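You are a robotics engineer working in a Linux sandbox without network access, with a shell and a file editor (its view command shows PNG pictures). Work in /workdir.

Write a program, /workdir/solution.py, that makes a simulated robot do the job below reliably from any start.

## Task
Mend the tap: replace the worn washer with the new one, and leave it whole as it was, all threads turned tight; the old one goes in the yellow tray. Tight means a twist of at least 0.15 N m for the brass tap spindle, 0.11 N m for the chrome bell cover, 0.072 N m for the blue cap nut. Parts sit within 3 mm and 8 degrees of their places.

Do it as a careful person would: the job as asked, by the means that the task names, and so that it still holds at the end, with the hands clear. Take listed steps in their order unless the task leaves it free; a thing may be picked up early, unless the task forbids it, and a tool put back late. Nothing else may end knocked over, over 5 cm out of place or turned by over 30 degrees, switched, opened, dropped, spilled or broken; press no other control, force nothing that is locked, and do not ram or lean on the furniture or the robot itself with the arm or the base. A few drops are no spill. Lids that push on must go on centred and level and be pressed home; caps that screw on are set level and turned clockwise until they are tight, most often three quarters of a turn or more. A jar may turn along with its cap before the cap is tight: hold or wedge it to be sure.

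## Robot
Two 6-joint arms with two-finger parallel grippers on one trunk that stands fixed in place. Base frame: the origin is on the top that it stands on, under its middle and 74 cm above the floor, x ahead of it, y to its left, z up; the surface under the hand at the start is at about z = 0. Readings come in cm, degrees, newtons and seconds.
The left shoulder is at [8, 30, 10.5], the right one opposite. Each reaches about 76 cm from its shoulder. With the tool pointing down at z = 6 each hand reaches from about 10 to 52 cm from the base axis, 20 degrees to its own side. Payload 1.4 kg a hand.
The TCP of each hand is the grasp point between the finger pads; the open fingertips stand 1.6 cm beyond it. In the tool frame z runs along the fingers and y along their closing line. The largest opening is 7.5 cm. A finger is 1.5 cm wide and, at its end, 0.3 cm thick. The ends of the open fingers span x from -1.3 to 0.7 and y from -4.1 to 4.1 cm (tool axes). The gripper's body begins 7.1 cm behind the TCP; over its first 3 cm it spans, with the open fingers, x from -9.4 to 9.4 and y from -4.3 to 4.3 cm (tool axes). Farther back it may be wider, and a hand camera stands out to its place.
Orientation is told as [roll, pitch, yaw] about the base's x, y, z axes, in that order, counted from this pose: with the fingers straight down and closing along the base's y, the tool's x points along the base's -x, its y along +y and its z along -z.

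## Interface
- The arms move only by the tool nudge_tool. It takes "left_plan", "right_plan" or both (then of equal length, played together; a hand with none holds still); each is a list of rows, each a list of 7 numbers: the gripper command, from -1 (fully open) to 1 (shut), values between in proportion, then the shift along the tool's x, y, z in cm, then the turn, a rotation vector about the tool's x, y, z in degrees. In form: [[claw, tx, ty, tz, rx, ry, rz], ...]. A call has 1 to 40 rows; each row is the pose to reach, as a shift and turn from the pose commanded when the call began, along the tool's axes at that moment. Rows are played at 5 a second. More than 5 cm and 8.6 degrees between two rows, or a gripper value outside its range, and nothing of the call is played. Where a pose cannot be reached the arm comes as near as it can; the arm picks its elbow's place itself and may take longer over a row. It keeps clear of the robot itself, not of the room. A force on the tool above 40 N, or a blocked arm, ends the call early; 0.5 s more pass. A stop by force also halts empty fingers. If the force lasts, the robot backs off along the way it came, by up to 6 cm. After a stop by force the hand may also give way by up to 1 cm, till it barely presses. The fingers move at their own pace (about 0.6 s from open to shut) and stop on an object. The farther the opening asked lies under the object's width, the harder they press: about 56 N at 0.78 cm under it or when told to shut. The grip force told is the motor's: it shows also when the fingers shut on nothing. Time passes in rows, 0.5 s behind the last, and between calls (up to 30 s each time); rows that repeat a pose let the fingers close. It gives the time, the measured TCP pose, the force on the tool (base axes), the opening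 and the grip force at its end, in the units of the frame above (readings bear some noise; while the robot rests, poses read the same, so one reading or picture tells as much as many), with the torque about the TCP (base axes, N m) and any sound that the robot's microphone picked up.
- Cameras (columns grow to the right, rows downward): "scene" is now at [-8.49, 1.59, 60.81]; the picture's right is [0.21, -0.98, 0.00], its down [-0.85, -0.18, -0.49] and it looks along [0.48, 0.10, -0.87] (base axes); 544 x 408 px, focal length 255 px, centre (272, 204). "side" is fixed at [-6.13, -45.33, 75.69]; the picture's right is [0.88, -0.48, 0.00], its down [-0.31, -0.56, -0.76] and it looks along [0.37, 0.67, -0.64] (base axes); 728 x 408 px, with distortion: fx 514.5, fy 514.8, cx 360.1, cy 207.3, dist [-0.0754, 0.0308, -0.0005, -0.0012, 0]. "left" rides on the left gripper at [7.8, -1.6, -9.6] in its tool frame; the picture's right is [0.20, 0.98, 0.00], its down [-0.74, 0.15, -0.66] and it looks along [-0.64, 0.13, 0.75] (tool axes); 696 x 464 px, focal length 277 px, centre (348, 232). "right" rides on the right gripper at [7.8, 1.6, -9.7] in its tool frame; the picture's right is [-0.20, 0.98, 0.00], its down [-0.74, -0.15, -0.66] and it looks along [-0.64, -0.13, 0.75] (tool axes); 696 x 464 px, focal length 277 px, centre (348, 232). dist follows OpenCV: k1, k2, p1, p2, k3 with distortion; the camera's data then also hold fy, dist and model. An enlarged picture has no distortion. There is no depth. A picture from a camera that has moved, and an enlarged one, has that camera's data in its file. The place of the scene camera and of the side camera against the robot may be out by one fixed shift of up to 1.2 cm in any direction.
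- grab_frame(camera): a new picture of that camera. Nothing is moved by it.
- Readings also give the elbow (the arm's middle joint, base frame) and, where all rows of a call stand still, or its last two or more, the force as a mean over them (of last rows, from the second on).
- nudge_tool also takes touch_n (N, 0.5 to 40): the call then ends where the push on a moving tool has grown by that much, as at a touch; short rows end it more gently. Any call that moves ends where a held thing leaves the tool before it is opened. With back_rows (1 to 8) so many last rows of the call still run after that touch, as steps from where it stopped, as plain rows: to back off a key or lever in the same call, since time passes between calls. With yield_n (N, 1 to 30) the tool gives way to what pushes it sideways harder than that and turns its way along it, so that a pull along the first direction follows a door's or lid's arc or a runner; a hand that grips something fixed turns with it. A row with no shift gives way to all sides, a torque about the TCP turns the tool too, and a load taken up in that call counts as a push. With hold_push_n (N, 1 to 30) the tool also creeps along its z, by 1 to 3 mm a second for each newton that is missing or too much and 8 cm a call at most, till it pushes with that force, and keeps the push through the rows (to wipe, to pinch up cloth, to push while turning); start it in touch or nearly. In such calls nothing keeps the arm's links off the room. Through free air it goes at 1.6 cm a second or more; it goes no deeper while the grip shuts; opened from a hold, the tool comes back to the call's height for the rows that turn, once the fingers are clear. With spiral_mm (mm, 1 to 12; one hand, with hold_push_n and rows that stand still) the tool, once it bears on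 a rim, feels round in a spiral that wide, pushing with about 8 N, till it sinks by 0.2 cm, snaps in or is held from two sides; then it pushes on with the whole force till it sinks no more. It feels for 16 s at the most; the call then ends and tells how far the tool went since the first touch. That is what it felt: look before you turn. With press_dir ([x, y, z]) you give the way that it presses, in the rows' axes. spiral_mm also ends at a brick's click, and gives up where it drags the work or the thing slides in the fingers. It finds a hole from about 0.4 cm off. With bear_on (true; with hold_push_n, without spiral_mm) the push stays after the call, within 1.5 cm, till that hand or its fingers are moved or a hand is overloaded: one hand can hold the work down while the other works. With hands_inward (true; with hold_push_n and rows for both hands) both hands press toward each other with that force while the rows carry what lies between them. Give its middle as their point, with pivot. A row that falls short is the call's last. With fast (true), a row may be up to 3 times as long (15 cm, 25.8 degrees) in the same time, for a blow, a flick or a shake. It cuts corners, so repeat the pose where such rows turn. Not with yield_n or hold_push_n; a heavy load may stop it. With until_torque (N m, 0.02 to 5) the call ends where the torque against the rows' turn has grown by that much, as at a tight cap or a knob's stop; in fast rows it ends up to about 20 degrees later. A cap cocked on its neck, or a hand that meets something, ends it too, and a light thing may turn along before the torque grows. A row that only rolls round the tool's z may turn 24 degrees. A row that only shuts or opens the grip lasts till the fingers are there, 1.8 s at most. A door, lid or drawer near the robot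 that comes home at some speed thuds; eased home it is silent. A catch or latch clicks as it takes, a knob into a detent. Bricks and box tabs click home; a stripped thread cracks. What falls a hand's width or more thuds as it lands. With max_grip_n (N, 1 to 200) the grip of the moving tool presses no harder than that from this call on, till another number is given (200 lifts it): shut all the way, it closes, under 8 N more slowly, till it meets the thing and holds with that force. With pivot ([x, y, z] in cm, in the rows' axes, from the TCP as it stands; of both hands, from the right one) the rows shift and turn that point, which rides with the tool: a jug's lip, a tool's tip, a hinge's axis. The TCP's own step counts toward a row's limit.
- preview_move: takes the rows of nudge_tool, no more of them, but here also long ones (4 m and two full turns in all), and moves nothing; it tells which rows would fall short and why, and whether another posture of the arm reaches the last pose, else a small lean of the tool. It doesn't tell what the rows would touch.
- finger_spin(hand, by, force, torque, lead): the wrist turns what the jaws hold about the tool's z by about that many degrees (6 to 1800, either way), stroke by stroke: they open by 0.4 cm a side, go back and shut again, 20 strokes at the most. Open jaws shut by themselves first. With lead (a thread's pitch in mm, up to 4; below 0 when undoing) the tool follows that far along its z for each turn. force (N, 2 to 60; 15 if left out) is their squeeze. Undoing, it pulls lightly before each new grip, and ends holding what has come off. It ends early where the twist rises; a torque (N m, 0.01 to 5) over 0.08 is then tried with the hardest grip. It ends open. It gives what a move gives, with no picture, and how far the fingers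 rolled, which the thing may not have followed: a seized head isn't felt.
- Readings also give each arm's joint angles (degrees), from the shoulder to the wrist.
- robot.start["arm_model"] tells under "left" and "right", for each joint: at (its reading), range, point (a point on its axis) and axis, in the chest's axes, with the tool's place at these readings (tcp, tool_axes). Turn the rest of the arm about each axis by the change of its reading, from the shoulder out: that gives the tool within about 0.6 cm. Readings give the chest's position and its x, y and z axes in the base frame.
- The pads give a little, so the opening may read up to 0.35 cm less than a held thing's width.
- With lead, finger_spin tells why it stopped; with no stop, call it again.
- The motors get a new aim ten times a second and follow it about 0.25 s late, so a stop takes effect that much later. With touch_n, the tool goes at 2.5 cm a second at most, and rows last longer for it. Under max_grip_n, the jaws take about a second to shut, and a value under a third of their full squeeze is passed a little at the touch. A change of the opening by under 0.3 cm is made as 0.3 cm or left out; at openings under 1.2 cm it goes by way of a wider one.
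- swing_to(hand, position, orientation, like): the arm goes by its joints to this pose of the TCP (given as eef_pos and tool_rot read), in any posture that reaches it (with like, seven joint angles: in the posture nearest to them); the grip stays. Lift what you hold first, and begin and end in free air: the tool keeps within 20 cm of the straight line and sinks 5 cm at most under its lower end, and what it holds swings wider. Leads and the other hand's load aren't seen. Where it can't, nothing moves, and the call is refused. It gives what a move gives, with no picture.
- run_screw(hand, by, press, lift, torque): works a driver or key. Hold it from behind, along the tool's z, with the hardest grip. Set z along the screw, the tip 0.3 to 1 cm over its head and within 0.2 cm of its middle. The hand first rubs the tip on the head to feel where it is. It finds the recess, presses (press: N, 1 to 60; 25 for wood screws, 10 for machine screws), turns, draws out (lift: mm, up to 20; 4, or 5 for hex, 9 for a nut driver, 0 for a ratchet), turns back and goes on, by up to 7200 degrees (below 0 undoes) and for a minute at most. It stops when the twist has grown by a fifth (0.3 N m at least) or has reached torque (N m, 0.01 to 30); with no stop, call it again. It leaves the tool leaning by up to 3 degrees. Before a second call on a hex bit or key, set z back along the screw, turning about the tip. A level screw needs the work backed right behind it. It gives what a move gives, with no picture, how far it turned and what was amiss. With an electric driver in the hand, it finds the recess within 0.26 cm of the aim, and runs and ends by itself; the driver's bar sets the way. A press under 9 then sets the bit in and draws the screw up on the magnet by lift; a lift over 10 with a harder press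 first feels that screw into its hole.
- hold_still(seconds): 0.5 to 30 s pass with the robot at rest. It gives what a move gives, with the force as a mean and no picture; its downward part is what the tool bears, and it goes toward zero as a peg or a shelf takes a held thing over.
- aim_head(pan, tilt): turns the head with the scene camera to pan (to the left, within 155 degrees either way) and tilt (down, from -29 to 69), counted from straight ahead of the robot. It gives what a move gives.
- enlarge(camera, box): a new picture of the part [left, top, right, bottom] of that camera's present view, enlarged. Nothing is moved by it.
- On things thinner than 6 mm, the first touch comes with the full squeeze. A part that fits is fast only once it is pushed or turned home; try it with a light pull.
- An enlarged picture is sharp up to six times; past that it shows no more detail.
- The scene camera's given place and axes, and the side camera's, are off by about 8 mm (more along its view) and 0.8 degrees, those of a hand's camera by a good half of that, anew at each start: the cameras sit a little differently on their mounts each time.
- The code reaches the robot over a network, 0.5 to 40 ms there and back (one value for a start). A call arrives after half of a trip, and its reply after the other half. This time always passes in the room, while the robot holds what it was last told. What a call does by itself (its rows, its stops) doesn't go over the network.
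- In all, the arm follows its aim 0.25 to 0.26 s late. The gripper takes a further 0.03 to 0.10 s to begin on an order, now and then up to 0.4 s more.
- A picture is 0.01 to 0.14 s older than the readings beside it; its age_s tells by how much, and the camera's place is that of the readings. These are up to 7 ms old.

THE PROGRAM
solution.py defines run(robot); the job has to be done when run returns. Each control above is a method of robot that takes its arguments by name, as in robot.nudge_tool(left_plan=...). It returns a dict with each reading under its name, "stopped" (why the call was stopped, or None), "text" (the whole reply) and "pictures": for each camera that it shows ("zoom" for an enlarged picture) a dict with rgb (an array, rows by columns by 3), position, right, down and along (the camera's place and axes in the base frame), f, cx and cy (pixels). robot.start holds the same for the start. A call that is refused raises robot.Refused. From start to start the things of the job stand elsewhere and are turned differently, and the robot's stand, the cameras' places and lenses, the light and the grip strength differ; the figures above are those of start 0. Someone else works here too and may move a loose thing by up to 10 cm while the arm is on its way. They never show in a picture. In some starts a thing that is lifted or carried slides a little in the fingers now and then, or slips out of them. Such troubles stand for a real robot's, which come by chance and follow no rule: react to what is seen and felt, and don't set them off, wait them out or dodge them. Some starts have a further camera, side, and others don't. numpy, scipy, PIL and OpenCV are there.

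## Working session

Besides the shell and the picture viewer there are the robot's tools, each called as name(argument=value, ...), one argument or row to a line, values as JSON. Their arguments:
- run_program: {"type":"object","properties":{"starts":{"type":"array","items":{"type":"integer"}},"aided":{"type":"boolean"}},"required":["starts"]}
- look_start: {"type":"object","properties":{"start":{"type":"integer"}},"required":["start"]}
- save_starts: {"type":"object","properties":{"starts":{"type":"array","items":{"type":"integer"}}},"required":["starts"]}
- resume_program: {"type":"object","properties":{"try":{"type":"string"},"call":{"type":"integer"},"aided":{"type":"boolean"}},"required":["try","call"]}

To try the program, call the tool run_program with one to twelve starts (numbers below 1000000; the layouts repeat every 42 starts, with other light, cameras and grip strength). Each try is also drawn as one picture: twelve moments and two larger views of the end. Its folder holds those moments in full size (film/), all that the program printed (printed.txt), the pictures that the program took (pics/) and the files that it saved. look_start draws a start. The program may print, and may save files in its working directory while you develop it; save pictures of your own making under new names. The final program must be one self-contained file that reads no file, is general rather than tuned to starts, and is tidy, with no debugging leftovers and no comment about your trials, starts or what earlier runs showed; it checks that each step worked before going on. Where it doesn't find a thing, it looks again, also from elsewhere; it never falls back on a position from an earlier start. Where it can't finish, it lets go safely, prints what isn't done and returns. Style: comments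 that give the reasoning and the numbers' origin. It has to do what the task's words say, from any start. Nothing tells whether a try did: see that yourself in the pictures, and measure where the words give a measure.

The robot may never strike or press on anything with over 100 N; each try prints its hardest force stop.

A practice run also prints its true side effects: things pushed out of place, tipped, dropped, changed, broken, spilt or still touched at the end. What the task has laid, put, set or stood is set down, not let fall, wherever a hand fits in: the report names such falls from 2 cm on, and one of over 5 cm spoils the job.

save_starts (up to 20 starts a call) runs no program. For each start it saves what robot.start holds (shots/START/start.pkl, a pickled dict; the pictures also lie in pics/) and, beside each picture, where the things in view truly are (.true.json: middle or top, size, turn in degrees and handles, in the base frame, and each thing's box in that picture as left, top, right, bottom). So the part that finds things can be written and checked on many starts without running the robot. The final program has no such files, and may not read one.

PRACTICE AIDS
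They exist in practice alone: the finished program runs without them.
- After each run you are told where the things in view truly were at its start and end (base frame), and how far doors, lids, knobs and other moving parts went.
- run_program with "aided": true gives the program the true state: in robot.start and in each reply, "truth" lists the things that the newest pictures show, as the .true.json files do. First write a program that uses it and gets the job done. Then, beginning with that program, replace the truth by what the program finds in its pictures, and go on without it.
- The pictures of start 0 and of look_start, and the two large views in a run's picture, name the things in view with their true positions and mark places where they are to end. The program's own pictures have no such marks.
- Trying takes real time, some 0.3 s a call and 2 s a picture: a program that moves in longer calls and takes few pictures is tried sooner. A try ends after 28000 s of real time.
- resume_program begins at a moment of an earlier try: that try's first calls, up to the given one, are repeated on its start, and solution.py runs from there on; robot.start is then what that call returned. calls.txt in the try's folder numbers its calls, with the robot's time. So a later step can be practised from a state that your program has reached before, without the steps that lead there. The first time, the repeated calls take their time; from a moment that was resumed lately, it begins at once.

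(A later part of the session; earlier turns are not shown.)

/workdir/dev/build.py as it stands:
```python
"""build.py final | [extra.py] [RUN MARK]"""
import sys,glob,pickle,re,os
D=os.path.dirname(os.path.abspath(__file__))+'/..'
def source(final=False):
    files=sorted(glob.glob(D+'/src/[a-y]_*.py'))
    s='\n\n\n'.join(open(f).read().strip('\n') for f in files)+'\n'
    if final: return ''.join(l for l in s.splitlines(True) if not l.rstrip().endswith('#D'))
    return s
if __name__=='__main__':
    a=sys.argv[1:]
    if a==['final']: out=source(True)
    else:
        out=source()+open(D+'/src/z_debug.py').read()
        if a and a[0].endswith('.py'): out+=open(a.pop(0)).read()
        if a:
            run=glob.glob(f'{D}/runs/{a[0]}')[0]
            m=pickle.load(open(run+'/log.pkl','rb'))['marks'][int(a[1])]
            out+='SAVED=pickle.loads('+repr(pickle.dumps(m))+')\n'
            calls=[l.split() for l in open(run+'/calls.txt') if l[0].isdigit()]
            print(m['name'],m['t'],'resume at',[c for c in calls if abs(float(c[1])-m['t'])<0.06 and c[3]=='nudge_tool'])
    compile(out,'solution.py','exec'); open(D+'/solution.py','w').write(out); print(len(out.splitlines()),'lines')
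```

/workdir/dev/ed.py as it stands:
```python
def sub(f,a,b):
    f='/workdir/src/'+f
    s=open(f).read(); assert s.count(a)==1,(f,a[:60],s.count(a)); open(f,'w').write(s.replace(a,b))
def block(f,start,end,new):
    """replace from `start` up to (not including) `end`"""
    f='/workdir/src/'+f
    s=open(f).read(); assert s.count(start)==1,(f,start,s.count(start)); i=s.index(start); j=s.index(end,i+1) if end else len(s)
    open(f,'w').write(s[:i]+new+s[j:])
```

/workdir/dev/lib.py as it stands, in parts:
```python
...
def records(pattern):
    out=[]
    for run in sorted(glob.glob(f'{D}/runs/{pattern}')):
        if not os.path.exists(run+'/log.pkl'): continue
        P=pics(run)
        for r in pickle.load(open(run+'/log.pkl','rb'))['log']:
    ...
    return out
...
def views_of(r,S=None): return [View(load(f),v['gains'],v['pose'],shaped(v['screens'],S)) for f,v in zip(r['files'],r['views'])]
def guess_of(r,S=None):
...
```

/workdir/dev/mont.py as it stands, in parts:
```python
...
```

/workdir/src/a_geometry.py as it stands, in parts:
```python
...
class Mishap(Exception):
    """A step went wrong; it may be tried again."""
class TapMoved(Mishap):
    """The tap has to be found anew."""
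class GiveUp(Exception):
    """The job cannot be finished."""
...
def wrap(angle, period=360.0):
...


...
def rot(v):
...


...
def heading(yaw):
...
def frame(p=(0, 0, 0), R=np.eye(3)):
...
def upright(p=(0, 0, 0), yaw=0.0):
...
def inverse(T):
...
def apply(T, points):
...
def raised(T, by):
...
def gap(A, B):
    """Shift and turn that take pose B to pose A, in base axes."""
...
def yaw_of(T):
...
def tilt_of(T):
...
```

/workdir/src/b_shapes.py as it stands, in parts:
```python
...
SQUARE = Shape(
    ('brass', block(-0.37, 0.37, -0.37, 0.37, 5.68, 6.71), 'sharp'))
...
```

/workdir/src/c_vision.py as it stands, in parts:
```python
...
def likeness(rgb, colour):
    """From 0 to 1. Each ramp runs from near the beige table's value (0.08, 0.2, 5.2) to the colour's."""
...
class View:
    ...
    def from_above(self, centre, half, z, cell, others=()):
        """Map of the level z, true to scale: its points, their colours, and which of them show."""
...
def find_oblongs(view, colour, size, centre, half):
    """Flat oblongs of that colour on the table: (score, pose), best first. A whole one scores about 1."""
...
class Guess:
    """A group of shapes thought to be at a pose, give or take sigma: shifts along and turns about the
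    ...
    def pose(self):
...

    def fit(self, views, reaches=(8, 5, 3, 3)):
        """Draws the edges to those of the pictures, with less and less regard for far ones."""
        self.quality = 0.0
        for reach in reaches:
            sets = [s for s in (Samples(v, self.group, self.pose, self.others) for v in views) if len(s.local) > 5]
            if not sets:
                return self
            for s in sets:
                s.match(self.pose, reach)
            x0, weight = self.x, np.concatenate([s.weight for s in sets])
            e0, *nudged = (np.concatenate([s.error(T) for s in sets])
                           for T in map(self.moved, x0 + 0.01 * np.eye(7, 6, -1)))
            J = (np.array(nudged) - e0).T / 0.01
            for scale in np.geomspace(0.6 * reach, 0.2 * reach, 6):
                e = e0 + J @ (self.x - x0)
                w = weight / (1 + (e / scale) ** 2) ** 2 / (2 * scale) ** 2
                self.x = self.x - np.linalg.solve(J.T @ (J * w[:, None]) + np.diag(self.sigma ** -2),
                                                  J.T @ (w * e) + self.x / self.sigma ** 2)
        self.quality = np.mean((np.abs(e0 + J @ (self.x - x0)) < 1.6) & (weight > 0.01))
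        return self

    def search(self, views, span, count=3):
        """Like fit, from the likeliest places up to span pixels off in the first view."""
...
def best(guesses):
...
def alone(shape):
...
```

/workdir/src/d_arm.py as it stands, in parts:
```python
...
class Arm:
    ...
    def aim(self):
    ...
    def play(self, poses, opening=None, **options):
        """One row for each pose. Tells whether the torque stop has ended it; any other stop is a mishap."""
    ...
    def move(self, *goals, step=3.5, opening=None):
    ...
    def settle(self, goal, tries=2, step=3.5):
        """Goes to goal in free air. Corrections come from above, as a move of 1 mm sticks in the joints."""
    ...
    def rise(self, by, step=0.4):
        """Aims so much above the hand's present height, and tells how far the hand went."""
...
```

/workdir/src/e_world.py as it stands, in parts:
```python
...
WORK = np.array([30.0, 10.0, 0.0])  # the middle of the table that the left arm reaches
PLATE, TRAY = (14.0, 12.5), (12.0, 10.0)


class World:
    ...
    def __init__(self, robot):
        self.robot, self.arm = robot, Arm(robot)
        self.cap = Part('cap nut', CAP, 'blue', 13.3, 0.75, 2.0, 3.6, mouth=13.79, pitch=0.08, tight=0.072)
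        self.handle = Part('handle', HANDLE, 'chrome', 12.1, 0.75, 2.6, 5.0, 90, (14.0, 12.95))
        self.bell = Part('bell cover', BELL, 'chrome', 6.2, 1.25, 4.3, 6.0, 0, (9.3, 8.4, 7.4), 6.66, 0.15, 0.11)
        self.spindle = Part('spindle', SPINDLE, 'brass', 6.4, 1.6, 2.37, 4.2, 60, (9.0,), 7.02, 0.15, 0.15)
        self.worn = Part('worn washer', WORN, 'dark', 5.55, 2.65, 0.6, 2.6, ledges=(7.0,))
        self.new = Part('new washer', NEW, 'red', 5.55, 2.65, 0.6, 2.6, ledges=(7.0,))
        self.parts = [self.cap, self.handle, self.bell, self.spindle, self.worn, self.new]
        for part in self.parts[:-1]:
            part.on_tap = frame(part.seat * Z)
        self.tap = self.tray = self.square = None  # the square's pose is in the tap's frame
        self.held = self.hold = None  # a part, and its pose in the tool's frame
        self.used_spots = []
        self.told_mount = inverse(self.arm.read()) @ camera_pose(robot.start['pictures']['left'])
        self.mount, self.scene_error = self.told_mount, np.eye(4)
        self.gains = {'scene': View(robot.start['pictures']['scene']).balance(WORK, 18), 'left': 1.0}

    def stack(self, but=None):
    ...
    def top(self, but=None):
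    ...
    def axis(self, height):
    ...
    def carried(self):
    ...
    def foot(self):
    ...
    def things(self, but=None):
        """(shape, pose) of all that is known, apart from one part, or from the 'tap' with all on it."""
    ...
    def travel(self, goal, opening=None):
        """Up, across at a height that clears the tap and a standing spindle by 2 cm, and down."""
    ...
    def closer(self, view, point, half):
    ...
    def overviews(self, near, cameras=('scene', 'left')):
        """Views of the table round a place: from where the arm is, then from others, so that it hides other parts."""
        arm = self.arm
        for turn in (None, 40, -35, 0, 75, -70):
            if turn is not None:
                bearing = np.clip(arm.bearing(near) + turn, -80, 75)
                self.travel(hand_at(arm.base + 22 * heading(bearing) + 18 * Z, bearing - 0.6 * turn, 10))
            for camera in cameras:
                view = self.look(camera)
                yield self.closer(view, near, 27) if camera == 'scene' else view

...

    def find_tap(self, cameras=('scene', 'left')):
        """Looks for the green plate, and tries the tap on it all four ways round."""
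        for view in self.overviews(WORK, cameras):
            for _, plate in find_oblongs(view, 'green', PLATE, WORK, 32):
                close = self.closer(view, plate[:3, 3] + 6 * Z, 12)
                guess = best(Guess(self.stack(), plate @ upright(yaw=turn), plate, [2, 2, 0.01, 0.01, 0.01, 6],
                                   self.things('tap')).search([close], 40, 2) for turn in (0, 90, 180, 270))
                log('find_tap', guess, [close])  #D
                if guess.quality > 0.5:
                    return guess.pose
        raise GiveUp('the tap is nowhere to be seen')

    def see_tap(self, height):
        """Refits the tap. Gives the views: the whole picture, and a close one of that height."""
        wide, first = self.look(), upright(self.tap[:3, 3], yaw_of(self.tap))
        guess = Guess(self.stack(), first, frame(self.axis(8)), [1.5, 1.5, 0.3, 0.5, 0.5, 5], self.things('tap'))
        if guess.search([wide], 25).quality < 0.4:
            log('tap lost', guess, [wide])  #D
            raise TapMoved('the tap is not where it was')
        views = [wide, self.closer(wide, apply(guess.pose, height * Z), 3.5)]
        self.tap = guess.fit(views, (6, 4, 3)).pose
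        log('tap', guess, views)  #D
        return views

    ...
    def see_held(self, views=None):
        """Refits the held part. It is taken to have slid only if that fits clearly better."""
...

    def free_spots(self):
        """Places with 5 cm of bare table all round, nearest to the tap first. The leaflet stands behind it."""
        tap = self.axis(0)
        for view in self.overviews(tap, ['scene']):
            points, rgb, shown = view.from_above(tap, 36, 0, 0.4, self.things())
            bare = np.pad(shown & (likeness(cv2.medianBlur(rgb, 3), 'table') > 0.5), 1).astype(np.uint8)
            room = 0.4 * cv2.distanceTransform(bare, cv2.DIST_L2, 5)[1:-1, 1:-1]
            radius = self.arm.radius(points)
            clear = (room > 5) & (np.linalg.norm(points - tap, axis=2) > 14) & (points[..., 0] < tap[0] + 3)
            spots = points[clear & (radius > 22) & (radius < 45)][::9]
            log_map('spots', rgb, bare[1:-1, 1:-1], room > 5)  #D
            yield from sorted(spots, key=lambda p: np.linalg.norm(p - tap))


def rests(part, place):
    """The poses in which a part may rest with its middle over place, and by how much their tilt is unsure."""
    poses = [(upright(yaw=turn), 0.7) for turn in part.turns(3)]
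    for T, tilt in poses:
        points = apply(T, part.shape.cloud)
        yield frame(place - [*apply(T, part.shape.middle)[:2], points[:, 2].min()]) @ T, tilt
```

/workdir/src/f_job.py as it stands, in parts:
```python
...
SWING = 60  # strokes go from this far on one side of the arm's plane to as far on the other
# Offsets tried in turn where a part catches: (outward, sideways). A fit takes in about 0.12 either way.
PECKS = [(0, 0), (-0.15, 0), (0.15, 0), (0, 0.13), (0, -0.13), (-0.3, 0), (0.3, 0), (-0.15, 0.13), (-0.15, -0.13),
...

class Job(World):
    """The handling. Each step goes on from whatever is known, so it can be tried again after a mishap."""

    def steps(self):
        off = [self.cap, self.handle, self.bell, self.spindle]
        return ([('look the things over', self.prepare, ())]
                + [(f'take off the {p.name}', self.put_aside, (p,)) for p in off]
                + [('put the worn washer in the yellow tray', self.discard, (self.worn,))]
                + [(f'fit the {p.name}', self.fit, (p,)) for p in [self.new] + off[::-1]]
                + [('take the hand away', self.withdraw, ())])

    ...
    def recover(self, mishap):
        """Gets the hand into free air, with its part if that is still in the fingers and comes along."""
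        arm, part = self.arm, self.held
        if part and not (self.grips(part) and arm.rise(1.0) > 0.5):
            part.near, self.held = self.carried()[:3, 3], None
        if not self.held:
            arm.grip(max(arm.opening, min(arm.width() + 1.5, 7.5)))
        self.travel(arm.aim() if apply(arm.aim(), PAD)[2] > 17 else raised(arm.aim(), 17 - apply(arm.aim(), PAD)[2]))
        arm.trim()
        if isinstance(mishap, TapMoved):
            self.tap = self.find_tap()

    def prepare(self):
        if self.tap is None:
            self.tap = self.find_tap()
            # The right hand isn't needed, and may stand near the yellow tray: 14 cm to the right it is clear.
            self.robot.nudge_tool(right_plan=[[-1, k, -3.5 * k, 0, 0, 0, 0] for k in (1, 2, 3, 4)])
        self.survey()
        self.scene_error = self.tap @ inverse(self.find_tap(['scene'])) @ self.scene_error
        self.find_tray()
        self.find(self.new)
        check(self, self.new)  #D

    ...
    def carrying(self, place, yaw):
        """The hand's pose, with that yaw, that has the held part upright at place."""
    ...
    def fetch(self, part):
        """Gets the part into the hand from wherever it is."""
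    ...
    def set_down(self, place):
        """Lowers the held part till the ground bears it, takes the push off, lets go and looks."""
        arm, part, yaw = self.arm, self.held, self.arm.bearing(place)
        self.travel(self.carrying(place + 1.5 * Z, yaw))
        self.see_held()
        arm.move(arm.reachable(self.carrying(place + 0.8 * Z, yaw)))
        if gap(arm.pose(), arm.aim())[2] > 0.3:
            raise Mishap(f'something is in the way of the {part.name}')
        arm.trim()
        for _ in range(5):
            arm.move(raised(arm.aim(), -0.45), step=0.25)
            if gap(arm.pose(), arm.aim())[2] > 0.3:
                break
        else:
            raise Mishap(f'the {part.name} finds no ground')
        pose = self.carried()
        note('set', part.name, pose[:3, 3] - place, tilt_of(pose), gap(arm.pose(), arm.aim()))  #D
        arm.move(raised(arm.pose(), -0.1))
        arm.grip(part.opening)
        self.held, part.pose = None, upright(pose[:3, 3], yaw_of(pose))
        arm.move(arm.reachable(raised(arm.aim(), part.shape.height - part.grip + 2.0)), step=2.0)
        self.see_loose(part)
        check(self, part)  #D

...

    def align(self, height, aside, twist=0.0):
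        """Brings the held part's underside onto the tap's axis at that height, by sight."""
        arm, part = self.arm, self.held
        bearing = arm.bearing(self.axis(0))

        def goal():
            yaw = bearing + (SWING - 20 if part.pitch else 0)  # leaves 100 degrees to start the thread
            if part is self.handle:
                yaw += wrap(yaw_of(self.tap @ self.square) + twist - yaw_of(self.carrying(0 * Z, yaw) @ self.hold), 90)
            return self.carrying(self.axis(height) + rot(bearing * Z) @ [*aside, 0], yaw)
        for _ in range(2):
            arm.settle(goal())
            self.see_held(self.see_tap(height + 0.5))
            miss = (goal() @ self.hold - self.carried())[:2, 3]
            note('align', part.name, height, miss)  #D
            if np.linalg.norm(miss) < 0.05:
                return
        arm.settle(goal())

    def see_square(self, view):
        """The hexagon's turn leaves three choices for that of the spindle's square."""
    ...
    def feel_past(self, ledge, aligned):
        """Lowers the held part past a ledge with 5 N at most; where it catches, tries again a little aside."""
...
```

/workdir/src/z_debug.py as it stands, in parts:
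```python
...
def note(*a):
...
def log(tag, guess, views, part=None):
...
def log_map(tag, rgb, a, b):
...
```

View /workdir/v/b.png

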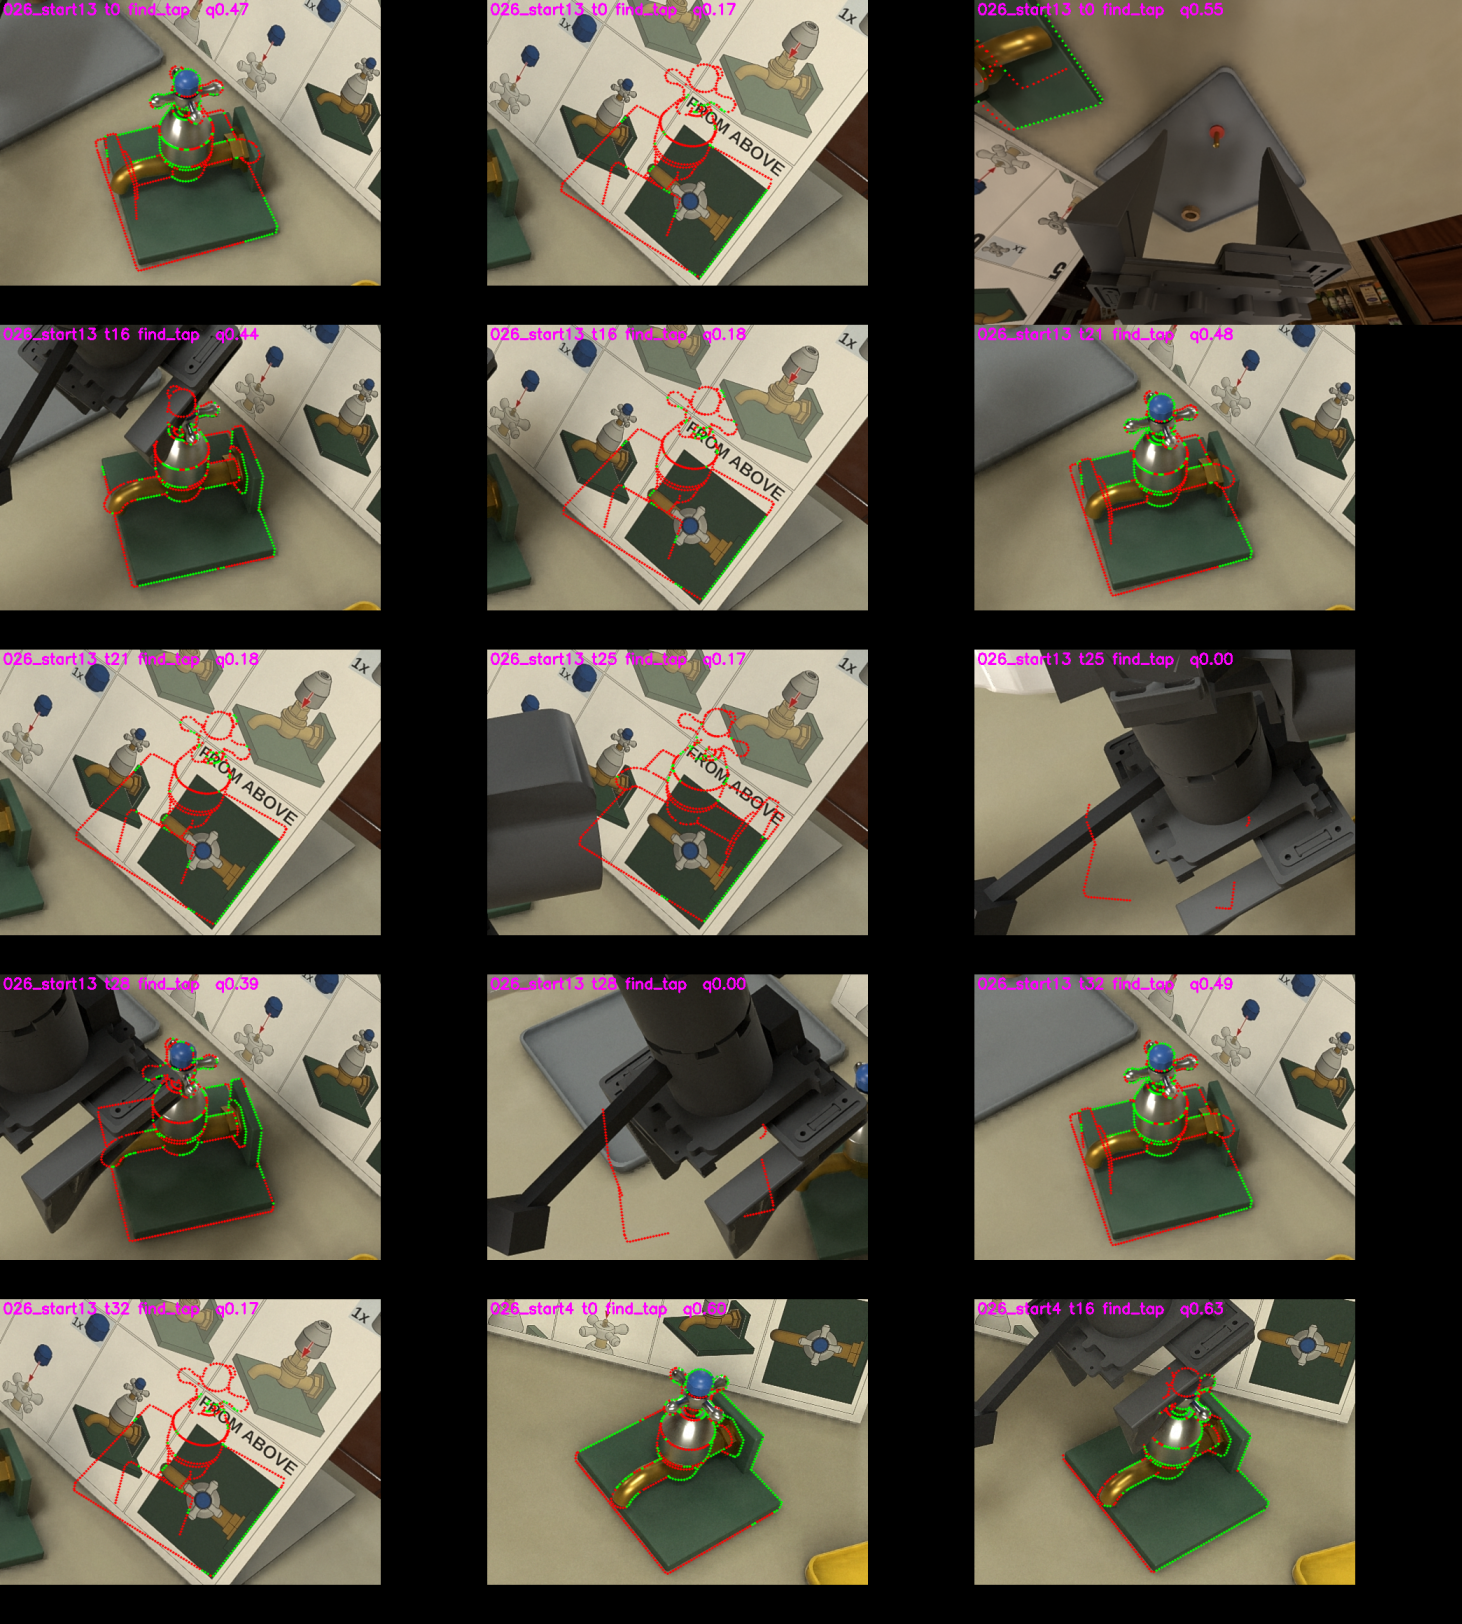

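View /workdir/v/a.png

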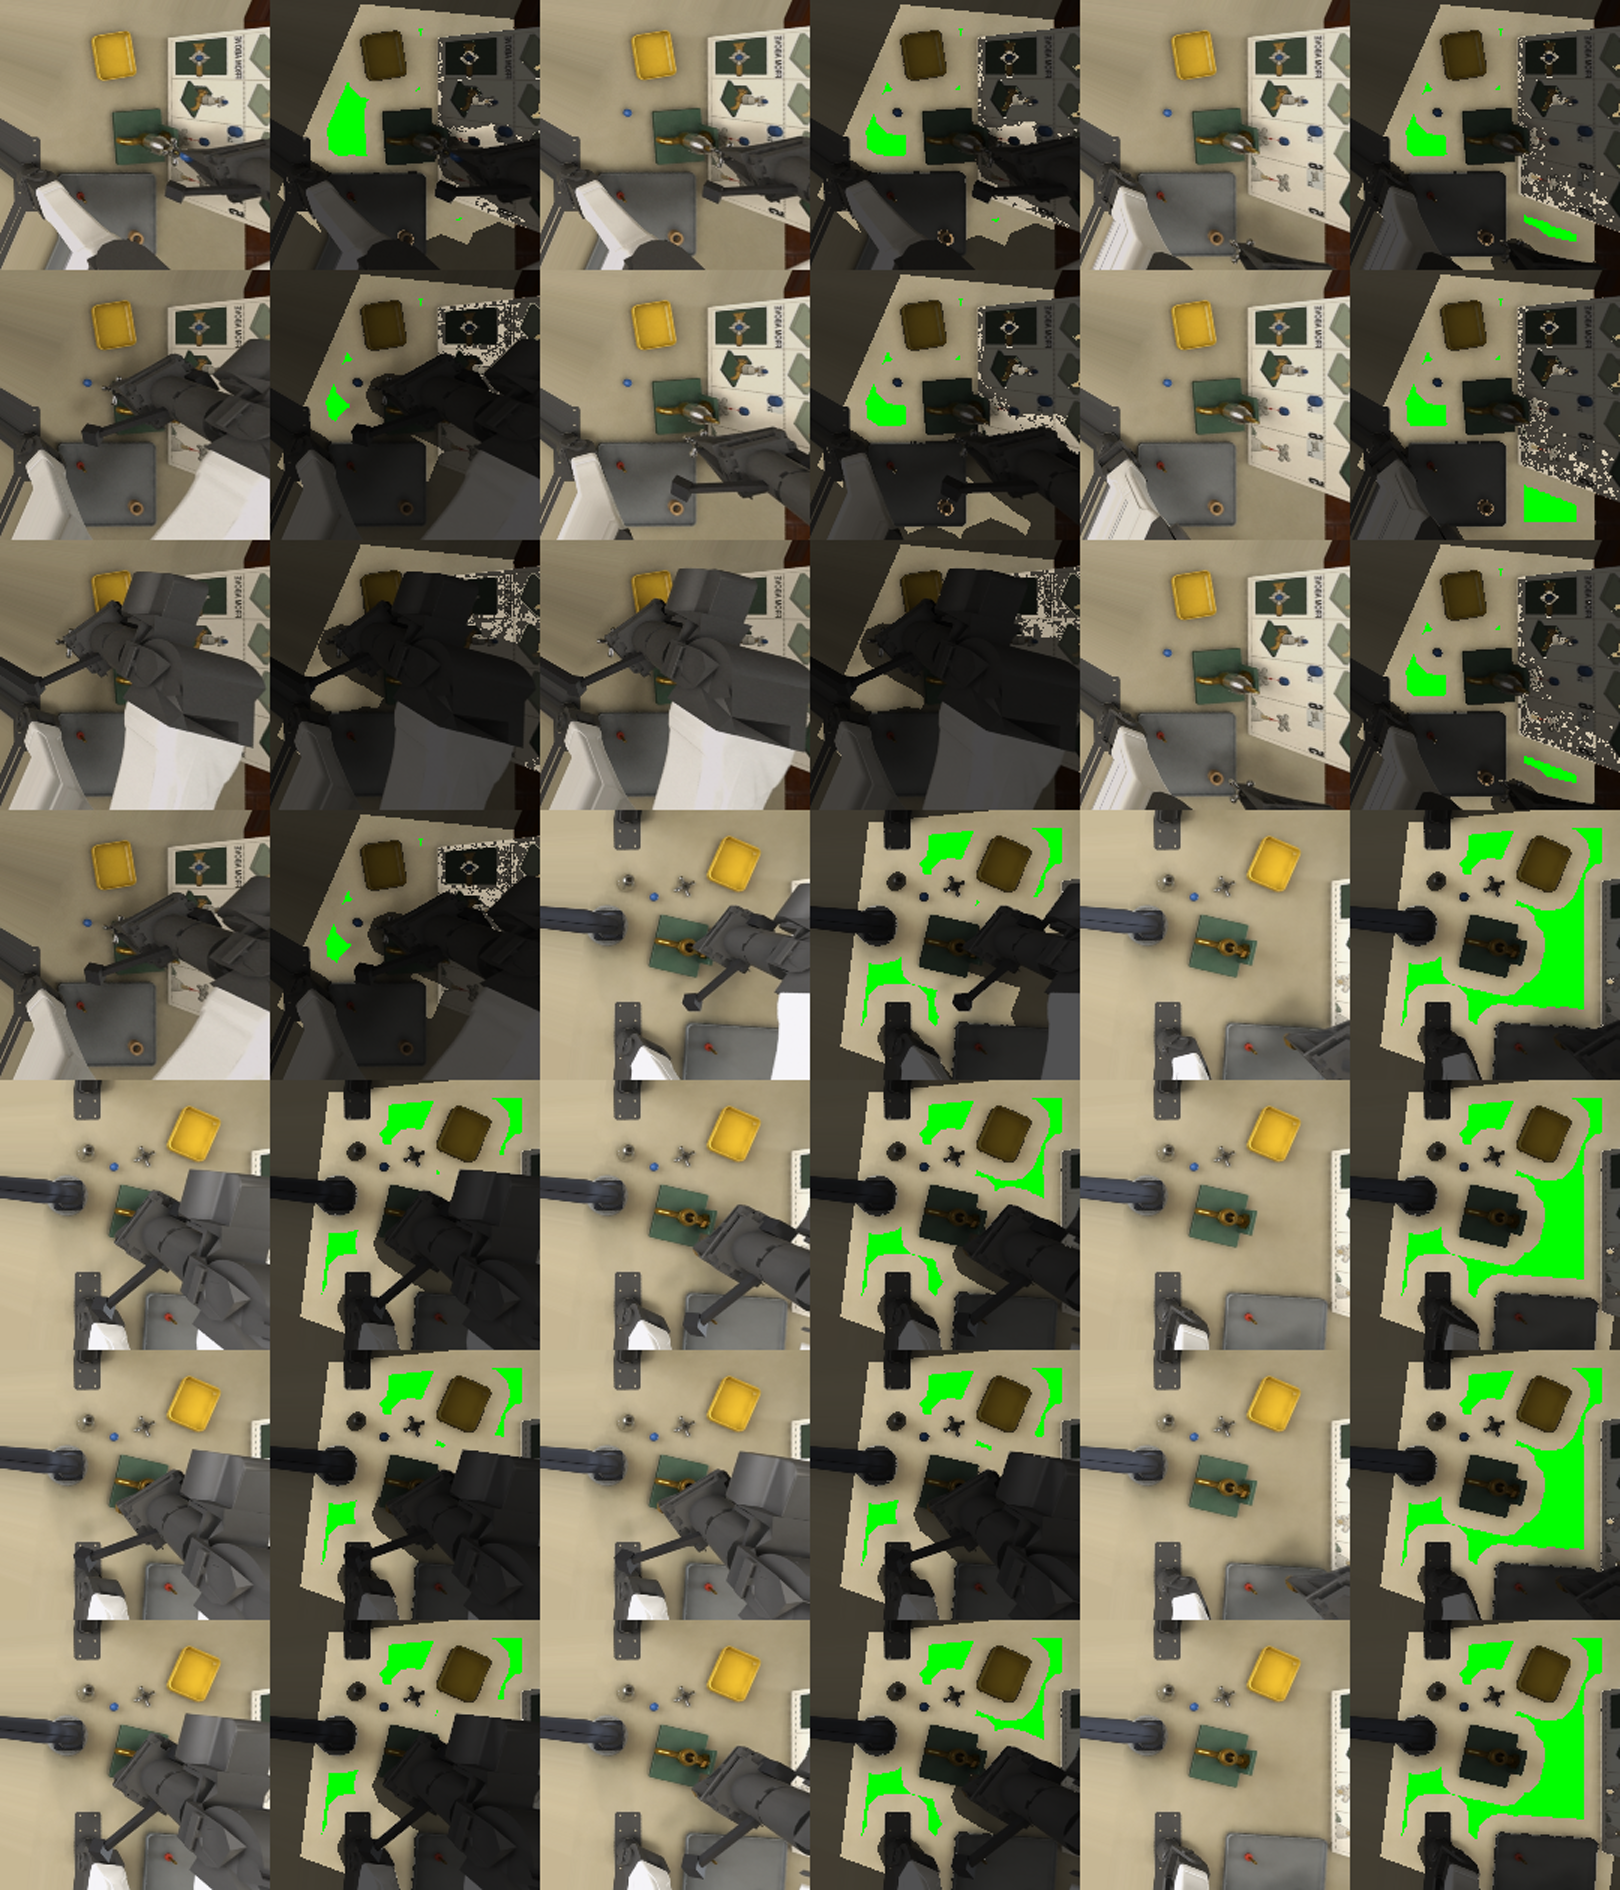

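```bash
cd /workdir; cat > /tmp/t3.py <<'EOF'
import sys; sys.path.insert(0,'/workdir/dev')
from lib import *
for r in records('02[56]_*'):
    if r['tag']!='find_tap' or r['q']<0.3: continue
    v=views_of(r); g0=guess_of(r); plate=r['about']
    out=[]
    for sz in (0.01,1.0):
        gs=[Guess(g0.group, plate@upright(yaw=t), plate, [2,2,sz,0.01+0.4*(sz>0.1),0.01+0.4*(sz>0.1),6], g0.others).search(v,40,2) for t in (0,90,180,270)]
        out.append(([round(float(g.quality),2) for g in gs], best(gs).x[2:5]))
    print(r['run'],round(r['t']),*out[0],'|',*out[1])
EOF
python3 /tmp/t3.py
```

```text
025_start13 0 [0.51, 0.49, 0.72, 0.47] [-0.  0.  0.] | [0.5, 0.55, 0.8, 0.47] [-1.   0.1  0.2]
025_start13 14 [0.36, 0.34, 0.62, 0.36] [-0. -0.  0.] | [0.35, 0.32, 0.68, 0.33] [-0.51 -0.02  0.02]
025_start29 0 [0.88, 0.81, 0.91, 0.68] [-0.  0.  0.] | [0.88, 0.79, 0.91, 0.68] [-0.37  0.06  0.02]
025_start29 14 [0.86, 0.79, 0.79, 0.61] [-0. -0. -0.] | [0.88, 0.8, 0.81, 0.58] [-0.02 -0.02 -0.  ]
025_start29 28 [0.32, 0.46, 0.57, 0.46] [-0.  0. -0.] | [0.32, 0.45, 0.62, 0.48] [-0.08  0.   -0.01]
025_start4 0 [0.62, 0.36, 0.81, 0.43] [-0.  0. -0.] | [0.57, 0.46, 0.85, 0.35] [-1.04  0.04  0.1 ]
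025_start4 15 [0.53, 0.42, 0.7, 0.38] [-0.  0. -0.] | [0.51, 0.42, 0.75, 0.39] [-0.94  0.05  0.02]
025_start9 0 [0.65, 0.52, 0.89, 0.41] [ 0. -0.  0.] | [0.59, 0.52, 0.91, 0.41] [0.36 0.01 0.05]
025_start9 15 [0.58, 0.5, 0.81, 0.39] [0. 0. 0.] | [0.54, 0.5, 0.82, 0.38] [0.42 0.02 0.07]
026_start13 0 [0.47, 0.34, 0.43, 0.33] [-0. -0. -0.] | [0.55, 0.42, 0.82, 0.36] [-1.45  0.47  0.3 ]
026_start13 0 [0.55, 0.43, 0.46, 0.32] [0. 0. 0.] | [0.52, 0.44, 0.86, 0.34] [-1.11  0.03  0.09]
026_start13 16 [0.32, 0.44, 0.27, 0.3] [-0. -0.  0.] | [0.32, 0.7, 0.26, 0.3] [-1.44  0.18 -0.17]
026_start13 21 [0.48, 0.34, 0.46, 0.34] [-0. -0. -0.] | [0.54, 0.37, 0.82, 0.36] [-1.45  0.43  0.3 ]
026_start13 28 [0.31, 0.29, 0.39, 0.3] [-0.  0.  0.] | [0.37, 0.3, 0.65, 0.29] [-1.64  0.31  0.17]
026_start13 32 [0.49, 0.34, 0.46, 0.33] [-0. -0. -0.] | [0.55, 0.42, 0.84, 0.33] [-1.46  0.41  0.28]
026_start29 0 [0.37, 0.3, 0.67, 0.4] [-0. -0.  0.] | [0.5, 0.31, 0.89, 0.39] [-0.76  0.44 -0.08]
026_start29 16 [0.34, 0.3, 0.6, 0.29] [-0. -0.  0.] | [0.43, 0.33, 0.76, 0.31] [-0.82  0.28 -0.16]
026_start4 0 [0.53, 0.41, 0.6, 0.41] [-0.  0.  0.] | [0.45, 0.29, 0.87, 0.4] [-0.77  0.22  0.32]
026_start4 16 [0.37, 0.26, 0.63, 0.35] [-0.  0. -0.] | [0.4, 0.27, 0.77, 0.36] [-0.83  0.09  0.19]
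026_start9 0 [0.37, 0.42, 0.78, 0.3] [ 0. -0. -0.] | [0.48, 0.42, 0.9, 0.33] [0.58 0.12 0.13]
026_start9 16 [0.37, 0.44, 0.69, 0.4] [0. 0. 0.] | [0.42, 0.43, 0.8, 0.42] [0.6  0.08 0.15]
```

```bash
cd /workdir; cat > /tmp/e3.py <<'EOF'
import sys; sys.path.insert(0,'/workdir/dev')
from ed import *
V='c_vision.py'; W='e_world.py'; J='f_job.py'
block(W,"    def find_tap(","    def see_tap(",'''    def find_tap(self):
        """Looks for the green plate, and tries the tap on it all four ways round."""
        for view in self.overviews(WORK):
            for _, plate in find_oblongs(view, 'green', PLATE, WORK, 32):
                close = self.closer(view, plate[:3, 3] + 6 * Z, 12)
                guess = best(Guess(self.stack(), plate @ upright(yaw=turn), plate, FROM_AFAR, self.things('tap'))
                             .search([close], 40, 2) for turn in (0, 90, 180, 270))
                log('find_tap', guess, [close])  #D
                if guess.quality > 0.6:
                    self.tap = upright(guess.pose[:3, 3] * [1, 1, 0], yaw_of(guess.pose))
                    return
        raise GiveUp('the tap is nowhere to be seen')

    def align_scene(self):
        """Corrects the scene camera's pose, so that it shows the tap where the hand camera does."""
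        for view in self.overviews(self.axis(0), ['scene']):
            close = self.closer(view, self.axis(6), 12)
            guess = Guess(self.stack(), self.tap, self.tap, FROM_AFAR).search([close], 70)
            log('scene', guess, [close])  #D
            if guess.quality > 0.6:
                self.scene_error = self.tap @ inverse(guess.pose) @ self.scene_error
                return
        raise TapMoved('the scene camera does not show the tap')

''')
sub(W,"PLATE, TRAY = (14.0, 12.5), (12.0, 10.0)\n","PLATE, TRAY = (14.0, 12.5), (12.0, 10.0)\nFROM_AFAR = [2, 2, 1, 0.4, 0.4, 6]  # how far the scene camera may be out, in shifts and turns\n")
sub(W,"self.closer(view, near, 27) if","self.closer(view, near, 36) if")
block(W,"    def free_spots(","\n\ndef rests(",'''    def free_spots(self):
        """Places with 5 cm of bare table all round, nearest to the tap first; 8 cm toward the tall leaflet."""
        tap = self.axis(0)
        for view in self.overviews(tap, ['scene']):
            points, rgb, shown = view.from_above(tap, 40, 0, 0.4, self.things())
            bare = np.pad(shown & (likeness(cv2.medianBlur(rgb, 3), 'table') > 0.5), 1).astype(np.uint8)
            room = 0.4 * cv2.distanceTransform(bare, cv2.DIST_L2, 5)[1:-1, 1:-1]
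            radius = self.arm.radius(points)
            clear = (room > np.where(points[..., 0] < tap[0] + 3, 5, 8)) & (np.linalg.norm(points - tap, axis=2) > 14)
            log_map('spots', rgb, bare[1:-1, 1:-1], clear & (radius > 21) & (radius < 47))  #D
            yield from sorted(points[clear & (radius > 21) & (radius < 47)][::7], key=lambda p: np.linalg.norm(p - tap))
''')
sub(J,"            self.tap = self.find_tap()\n\n","            self.find_tap()\n\n")
sub(J,"            self.tap = self.find_tap()\n            # The right","            self.find_tap()\n            # The right")
sub(J,"        self.scene_error = self.tap @ inverse(self.find_tap(['scene'])) @ self.scene_error\n","        self.align_scene()\n")
sub(J,"        if gap(arm.pose(), arm.aim())[2] > 0.3:\n            raise Mishap(f'something","        note('lag', gap(arm.pose(), arm.aim()))  #D\n        if gap(arm.pose(), arm.aim())[2] > 0.55:\n            raise Mishap(f'something")
EOF
python3 /tmp/e3.py
cat > dev/x1.py <<'EOF'

def plan(job, steps):
    def exp():
        self = job; arm = self.arm; part = self.handle
        self.fetch(part)
        bearing, above = arm.bearing(self.axis(0)), self.top() + 1.2
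        self.travel(self.carrying(self.axis(above), bearing))
        views = self.see_tap(above - 0.5); self.see_held(views); self.see_square(views[0])
        self.feel_past(14.0, False)
        def rel():
            T = self.carried(); d = rot([0, 0, -bearing]) @ (T[:3, 3] - self.axis(self.foot()))
            return d[:2], round(self.foot(), 2), round(wrap(yaw_of(T) - yaw_of(self.tap @ self.square), 90), 1), round(tilt_of(T), 1)
        def seen():
            self.see_held(self.see_tap(13.5)); return rel()
        def off():
            arm.move(raised(arm.aim(), 13.4 - apply(inverse(self.tap), (arm.aim() @ self.hold)[:3, 3])[2]), step=0.3)
        for aside in [(0, 0), (0.1, 0), (-0.1, 0), (0, 0.1), (0, -0.1), (0.2, 0), (-0.2, 0), (0, 0.2), (0, -0.2), (0.1, 0.1), (-0.1, -0.1), (0, 0)]:
            self.align(13.3, aside, 0)
            a = rel()
            arm.move(raised(arm.aim(), 12.95 - 0.5 - self.foot()), step=0.3)
            b = seen()
            note('EXP', aside, 'before', *a, 'pressed', *b)
            if self.foot() > 12.7:
                centre = arm.aim()
                for r in (0.15, 0.3):
                    rows = [frame(r * heading(t)) @ centre for t in range(0, 721, 60)] + [centre] * 2
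                    arm.play(rows)
                    note('EXP   wiggle', r, *rel())
                    if self.foot() < 12.7: break
            off()
    return [('fit the handle', exp, ())]
EOF
python3 dev/build.py dev/x1.py 026_start4 11; grep MARK runs/026_start4/out.txt; python3 dev/build.py dev/x1.py 026_start4 11 >/dev/null
```

```text
mishap 844.5 resume at [['646', '844.5', 's', 'nudge_tool']]
1556 lines
   0.0 MARK 0 look the things over 
  15.5 MARK 1 take off the cap nut 
 148.5 MARK 2 mishap something is in the way of the cap nut
 163.6 MARK 3 take off the handle 
 188.1 MARK 4 take off the bell cover 
 277.4 MARK 5 take off the spindle 
 385.4 MARK 6 put the worn washer in the yellow tray 
 407.7 MARK 7 fit the new washer 
 446.9 MARK 8 fit the spindle 
 555.4 MARK 9 fit the bell cover 
 650.2 MARK 10 fit the handle 
 844.5 MARK 11 mishap the handle does not go on
 880.7 MARK 12 fit the cap nut 
1018.8 MARK 13 take the hand away 
```

```bash
cd /workdir; python3 dev/build.py dev/x1.py 026_start4 10
```

```text
fit the handle 650.2 resume at [['426', '650.2', 's', 'nudge_tool']]
1556 lines
```

resume_program(
  try="runs/026_start4",
  call=426,
  aided=true,
)

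```text
start 4: the program ran to its end; ended at 860 s after 221 calls; force stops 0; side effects: canilla handle is still touched; picture: runs/027_start4/film.png
truly, at the start (base frame, cm): tap in its holder middle [36.2, 3.8, 3.6], turned -130.0 degrees; new washer middle [26.4, 30.1, 2.2], turned -78.0 degrees; chrome cross handle middle [36.3, 3.7, 12.7], turned -130.0 degrees; chrome bell cover middle [36.3, 3.7, 8.6], turned -130.0 degrees; blue cap nut middle [36.3, 3.7, 14.2], turned -130.0 degrees; canilla scrap top [30.8, -16.0, 0.4], turned -54.0 degrees; grey parts tray middle [32.2, 36.5, 0.9], turned -78.0 degrees; yellow tray middle [30.8, -16.0, 0.9], turned -54.0 degrees; tap leaflet middle [58.5, 9.5, 13.3], turned -90.0 degrees
truly, at the end (base frame, cm): tap in its holder middle [36.2, 3.8, 3.6], turned -130.0 degrees; new washer middle [36.3, 3.7, 7.3], turned -119.0 degrees; chrome cross handle middle [36.4, 3.6, 13.7], turned -123.0 degrees; brass tap spindle middle [36.3, 3.7, 10.2], turned -33.0 degrees; chrome bell cover middle [36.3, 3.7, 8.6], turned -37.0 degrees; blue cap nut middle [24.7, -4.3, 0.9], turned -100.0 degrees; worn washer middle [30.5, -15.0, 2.1], turned -150.0 degrees; canilla scrap top [30.8, -16.0, 0.4], turned -54.0 degrees; tap leaflet middle [58.5, 9.5, 13.3], turned -90.0 degrees; yellow tray middle [30.8, -16.0, 0.9], turned -54.0 degrees; grey parts tray middle [32.2, 36.5, 0.9], turned -78.0 degrees
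The tap is mended.
```

```bash
cd /workdir; grep -E "EXP|TRY|STOP|CRASH" runs/027_start4/out.txt | cut -c1-170
```

```text
 676.4 TRY handle 14.0 (0, 0) 0 13.26
 682.2 EXP (0, 0) before [-0.   -0.06] 13.32 -0.0 0.2 pressed [0.01 0.01] 13.1 -0.0 0.6
 686.1 EXP   wiggle 0.15 [-0.05  0.08] 12.61 0.2 0.2
 695.8 EXP (0.1, 0) before [ 0.06 -0.03] 13.1 -0.1 0.4 pressed [ 0.06 -0.01] 13.11 -0.0 0.3
 699.7 EXP   wiggle 0.15 [0.01 0.  ] 13.08 0.0 0.5
 703.2 EXP   wiggle 0.3 [-0.08  0.08] 13.01 0.1 0.4
 716.0 EXP (-0.1, 0) before [-0.1  -0.01] 13.1 0.1 0.2 pressed [-0.1   0.14] 12.48 0.2 0.0
 722.6 EXP (0, 0.1) before [-0.01  0.13] 13.07 -0.1 0.5 pressed [-0.07  0.15] 12.29 0.1 0.8
 736.0 EXP (0, -0.1) before [-0.08 -0.03] 13.42 0.1 0.5 pressed [ 0.06 -0.04] 13.06 0.1 1.1
 739.9 EXP   wiggle 0.15 [ 0.04 -0.01] 13.05 0.1 1.3
 743.5 EXP   wiggle 0.3 [ 0.04 -0.03] 13.03 0.0 1.1
 756.4 EXP (0.2, 0) before [ 0.09 -0.03] 13.26 0.1 0.4 pressed [ 0.08 -0.03] 13.1 0.1 0.4
 760.3 EXP   wiggle 0.15 [ 0.07 -0.03] 13.09 0.1 0.7
 763.9 EXP   wiggle 0.3 [ 0.08 -0.01] 13.09 0.2 0.4
 777.0 EXP (-0.2, 0) before [-0.24 -0.03] 13.27 0.1 0.2 pressed [-0.14  0.07] 12.54 0.2 0.2
 790.4 EXP (0, 0.2) before [0.04 0.2 ] 13.3 -0.0 0.2 pressed [-0.1   0.17] 12.33 -0.0 0.9
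 804.0 EXP (0, -0.2) before [-0.03 -0.08] 13.43 0.0 0.3 pressed [-0.04  0.01] 13.05 0.0 0.4
 808.0 EXP   wiggle 0.15 [-0.04  0.03] 13.04 0.1 0.5
 811.5 EXP   wiggle 0.3 [-0.04  0.07] 13.0 -0.1 0.4
 824.8 EXP (0.1, 0.1) before [0.05 0.04] 13.4 0.3 0.1 pressed [0.09 0.01] 13.02 0.6 0.4
 828.7 EXP   wiggle 0.15 [ 0.09 -0.1 ] 13.01 0.7 0.4
 832.2 EXP   wiggle 0.3 [ 0.06 -0.05] 12.99 0.8 0.5
 844.5 EXP (-0.1, -0.1) before [-0.13 -0.11] 13.43 0.1 0.2 pressed [-0.17  0.06] 12.41 0.5 0.4
 851.3 EXP (0, 0) before [-0.03 -0.03] 13.2 -0.2 0.4 pressed [0.03 0.03] 13.05 -0.2 0.4
 855.2 EXP   wiggle 0.15 [0.02 0.06] 13.03 -0.3 0.4
 858.8 EXP   wiggle 0.3 [-0.09  0.1 ] 12.36 -0.2 0.7
```

```bash
cd /workdir; cat > /tmp/e4.py <<'EOF'
import sys; sys.path.insert(0,'/workdir/dev')
from ed import *
V='c_vision.py'; W='e_world.py'; J='f_job.py'
block(J,"# Offsets tried in turn","\n\nclass Job",'''# Offsets tried in turn where a part catches: along the hand camera's view, where it is least sure, and
# across it. A fit takes in about 0.1 either way.
PECKS = [(0, 0), (-0.13, 0), (0.13, 0), (-0.26, 0), (0.26, 0), (-0.1, 0.12), (-0.1, -0.12), (0.1, 0.12), (0.1, -0.12),
         (-0.4, 0), (0.4, 0)]
''')
block(J,"    def align(","    def fit(",'''    def align(self, height, aside):
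        """Brings the held part's underside onto the tap's axis at that height, by sight."""
        arm, part = self.arm, self.held
        bearing = arm.bearing(self.axis(0))

        def goal():
            # The handle has to meet the square. The spindle's thread has whole turns: set on square to the
            # tap, it leaves the handle standing as it did. The others get 100 degrees to start their thread.
            yaw = bearing + {self.spindle: SWING - 45, self.bell: SWING - 20, self.cap: SWING - 20}.get(part, 0)
            if part.period:
                wanted = self.tap @ self.square if part is self.handle else self.tap
                yaw += wrap(yaw_of(wanted) - yaw_of(self.carrying(0 * Z, yaw) @ self.hold), 90)
            return self.carrying(self.axis(height) + rot(yaw * Z) @ [*aside, 0], yaw)
        for _ in range(2):
            arm.settle(goal())
            self.see_held(self.see_tap(height + 0.5))
            miss = (goal() @ self.hold - self.carried())[:2, 3]
            note('align', part.name, height, miss)  #D
            if np.linalg.norm(miss) < 0.05:
                return
        arm.settle(goal())

    def see_square(self, view):
        """The hexagon's turn leaves three choices for that of the spindle's square; one tried in vain loses credit."""
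        close, spindle = self.closer(view, self.axis(12.8), 1.5), self.tap @ self.spindle.on_tap
        guesses = [Guess(alone(SQUARE), spindle @ upright(yaw=turn), frame(self.axis(12.6)),
                         [0.05, 0.05, 0.05, 0.01, 0.01, 2], self.things()).fit([close], (10, 6, 4, 3)) for turn in (0, 30, 60)]
        note('square', [(round(g.quality, 2), round(yaw_of(g.pose))) for g in guesses])  #D
        log('square', best(guesses), [close])  #D
        choice = np.argmax([guess.quality for guess in guesses] + self.credit)
        self.credit[choice] -= 0.3
        self.square = inverse(self.tap) @ guesses[choice].pose

    def feel_past(self, ledge, aligned):
        """Lowers the held part past a ledge with some 4 N. Where it catches, scrubs, then tries a little aside."""
        arm, part = self.arm, self.held
        for aside in PECKS:
            if not aligned:
                self.align(ledge + 0.35, aside)
            arm.move(raised(arm.aim(), ledge - 0.55 - self.foot()), step=0.3)
            note('TRY', part.name, ledge, aside, self.foot())  #D
            if self.foot() > ledge - 0.25:
                # The arm's give and the friction swallow about 0.25 cm of these strokes.
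                aim, t = arm.aim(), np.radians(np.linspace(0, 360, 31))
                steps = np.c_[0.45 * np.sin(3 * t), 0.25 * np.sin(t), 0 * t] @ rot(yaw_of(aim) * Z).T
                arm.play([frame(step) @ aim for step in steps])
                note('TRY scrubbed', self.foot())  #D
            if self.foot() < ledge - 0.25:
                return
            aligned = False
            arm.rise(0.4)
        raise Mishap(f'the {part.name} does not go on')

''')
sub(W,"        self.used_spots = []\n","        self.used_spots, self.credit = [], np.array([0.1, 0.0, 0.0])\n")
EOF
python3 /tmp/e4.py
cat > dev/x1.py <<'EOF'

def plan(job, steps):
    job.credit = np.array([0.1, 0, 0])
    def exp():
        self = job; arm = self.arm; part = self.handle
        self.fetch(part)
        bearing, above = arm.bearing(self.axis(0)), self.top() + 1.2
        self.travel(self.carrying(self.axis(above), bearing))
        views = self.see_tap(above - 0.5); self.see_held(views); self.see_square(views[0])
        self.feel_past(14.0, False)
        def rel():
            T = self.carried(); d = rot([0, 0, -yaw_of(arm.aim())]) @ (T[:3, 3] - self.axis(self.foot()))
            return d[:2], round(self.foot(), 2), round(wrap(yaw_of(T) - yaw_of(self.tap @ self.square), 90), 1), round(tilt_of(T), 1)
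        def off():
            arm.move(raised(arm.aim(), 13.4 - apply(inverse(self.tap), (arm.aim() @ self.hold)[:3, 3])[2]), step=0.3)
        for aside in [(0, 0), (0.1, 0), (0, 0.1), (0, -0.1), (0, 0), (-0.13, 0), (-0.13, 0), (-0.26, 0), (0.05, 0.05), (0.05, -0.05)]:
            self.align(13.3, aside)
            a = rel()
            arm.move(raised(arm.aim(), 12.95 - 0.55 - self.foot()), step=0.3)
            note('EXP', aside, 'before', *a, 'pressed', *rel())
            for ax, ay in ((0.45, 0.25), (0.7, 0.35)):
                if self.foot() > 12.7:
                    aim, t = arm.aim(), np.radians(np.linspace(0, 360, 31))
                    steps = np.c_[ax * np.sin(3 * t), ay * np.sin(t), 0 * t] @ rot(yaw_of(aim) * Z).T
                    arm.play([frame(step) @ aim for step in steps])
                    note('EXP   scrub', ax, *rel())
            off()
    return [('fit the handle', exp, ())]
EOF
python3 dev/build.py dev/x1.py 026_start4 10
```

```text
fit the handle 650.2 resume at [['426', '650.2', 's', 'nudge_tool']]
1562 lines
```

resume_program(
  try="runs/026_start4",
  call=426,
  aided=true,
)

```text
start 4: the program ran to its end; ended at 818 s after 154 calls; force stops 0; side effects: canilla handle is still touched; picture: runs/028_start4/film.png
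truly, at the start (base frame, cm): tap in its holder middle [36.2, 3.8, 3.6], turned -130.0 degrees; new washer middle [26.4, 30.1, 2.2], turned -78.0 degrees; chrome cross handle middle [36.3, 3.7, 12.7], turned -130.0 degrees; chrome bell cover middle [36.3, 3.7, 8.6], turned -130.0 degrees; blue cap nut middle [36.3, 3.7, 14.2], turned -130.0 degrees; canilla scrap top [30.8, -16.0, 0.4], turned -54.0 degrees; grey parts tray middle [32.2, 36.5, 0.9], turned -78.0 degrees; yellow tray middle [30.8, -16.0, 0.9], turned -54.0 degrees; tap leaflet middle [58.5, 9.5, 13.3], turned -90.0 degrees
truly, at the end (base frame, cm): tap in its holder middle [36.2, 3.8, 3.6], turned -130.0 degrees; chrome cross handle middle [36.3, 3.5, 14.0], turned -124.0 degrees; brass tap spindle middle [36.3, 3.7, 10.2], turned -33.0 degrees; chrome bell cover middle [36.3, 3.7, 8.6], turned -37.0 degrees; blue cap nut middle [24.7, -4.3, 0.9], turned -100.0 degrees; worn washer middle [30.5, -15.0, 2.1], turned -150.0 degrees; canilla scrap top [30.8, -16.0, 0.4], turned -54.0 degrees; tap leaflet middle [58.5, 9.5, 13.3], turned -90.0 degrees; yellow tray middle [30.8, -16.0, 0.9], turned -54.0 degrees; grey parts tray middle [32.2, 36.5, 0.9], turned -78.0 degrees
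The tap is mended.
```

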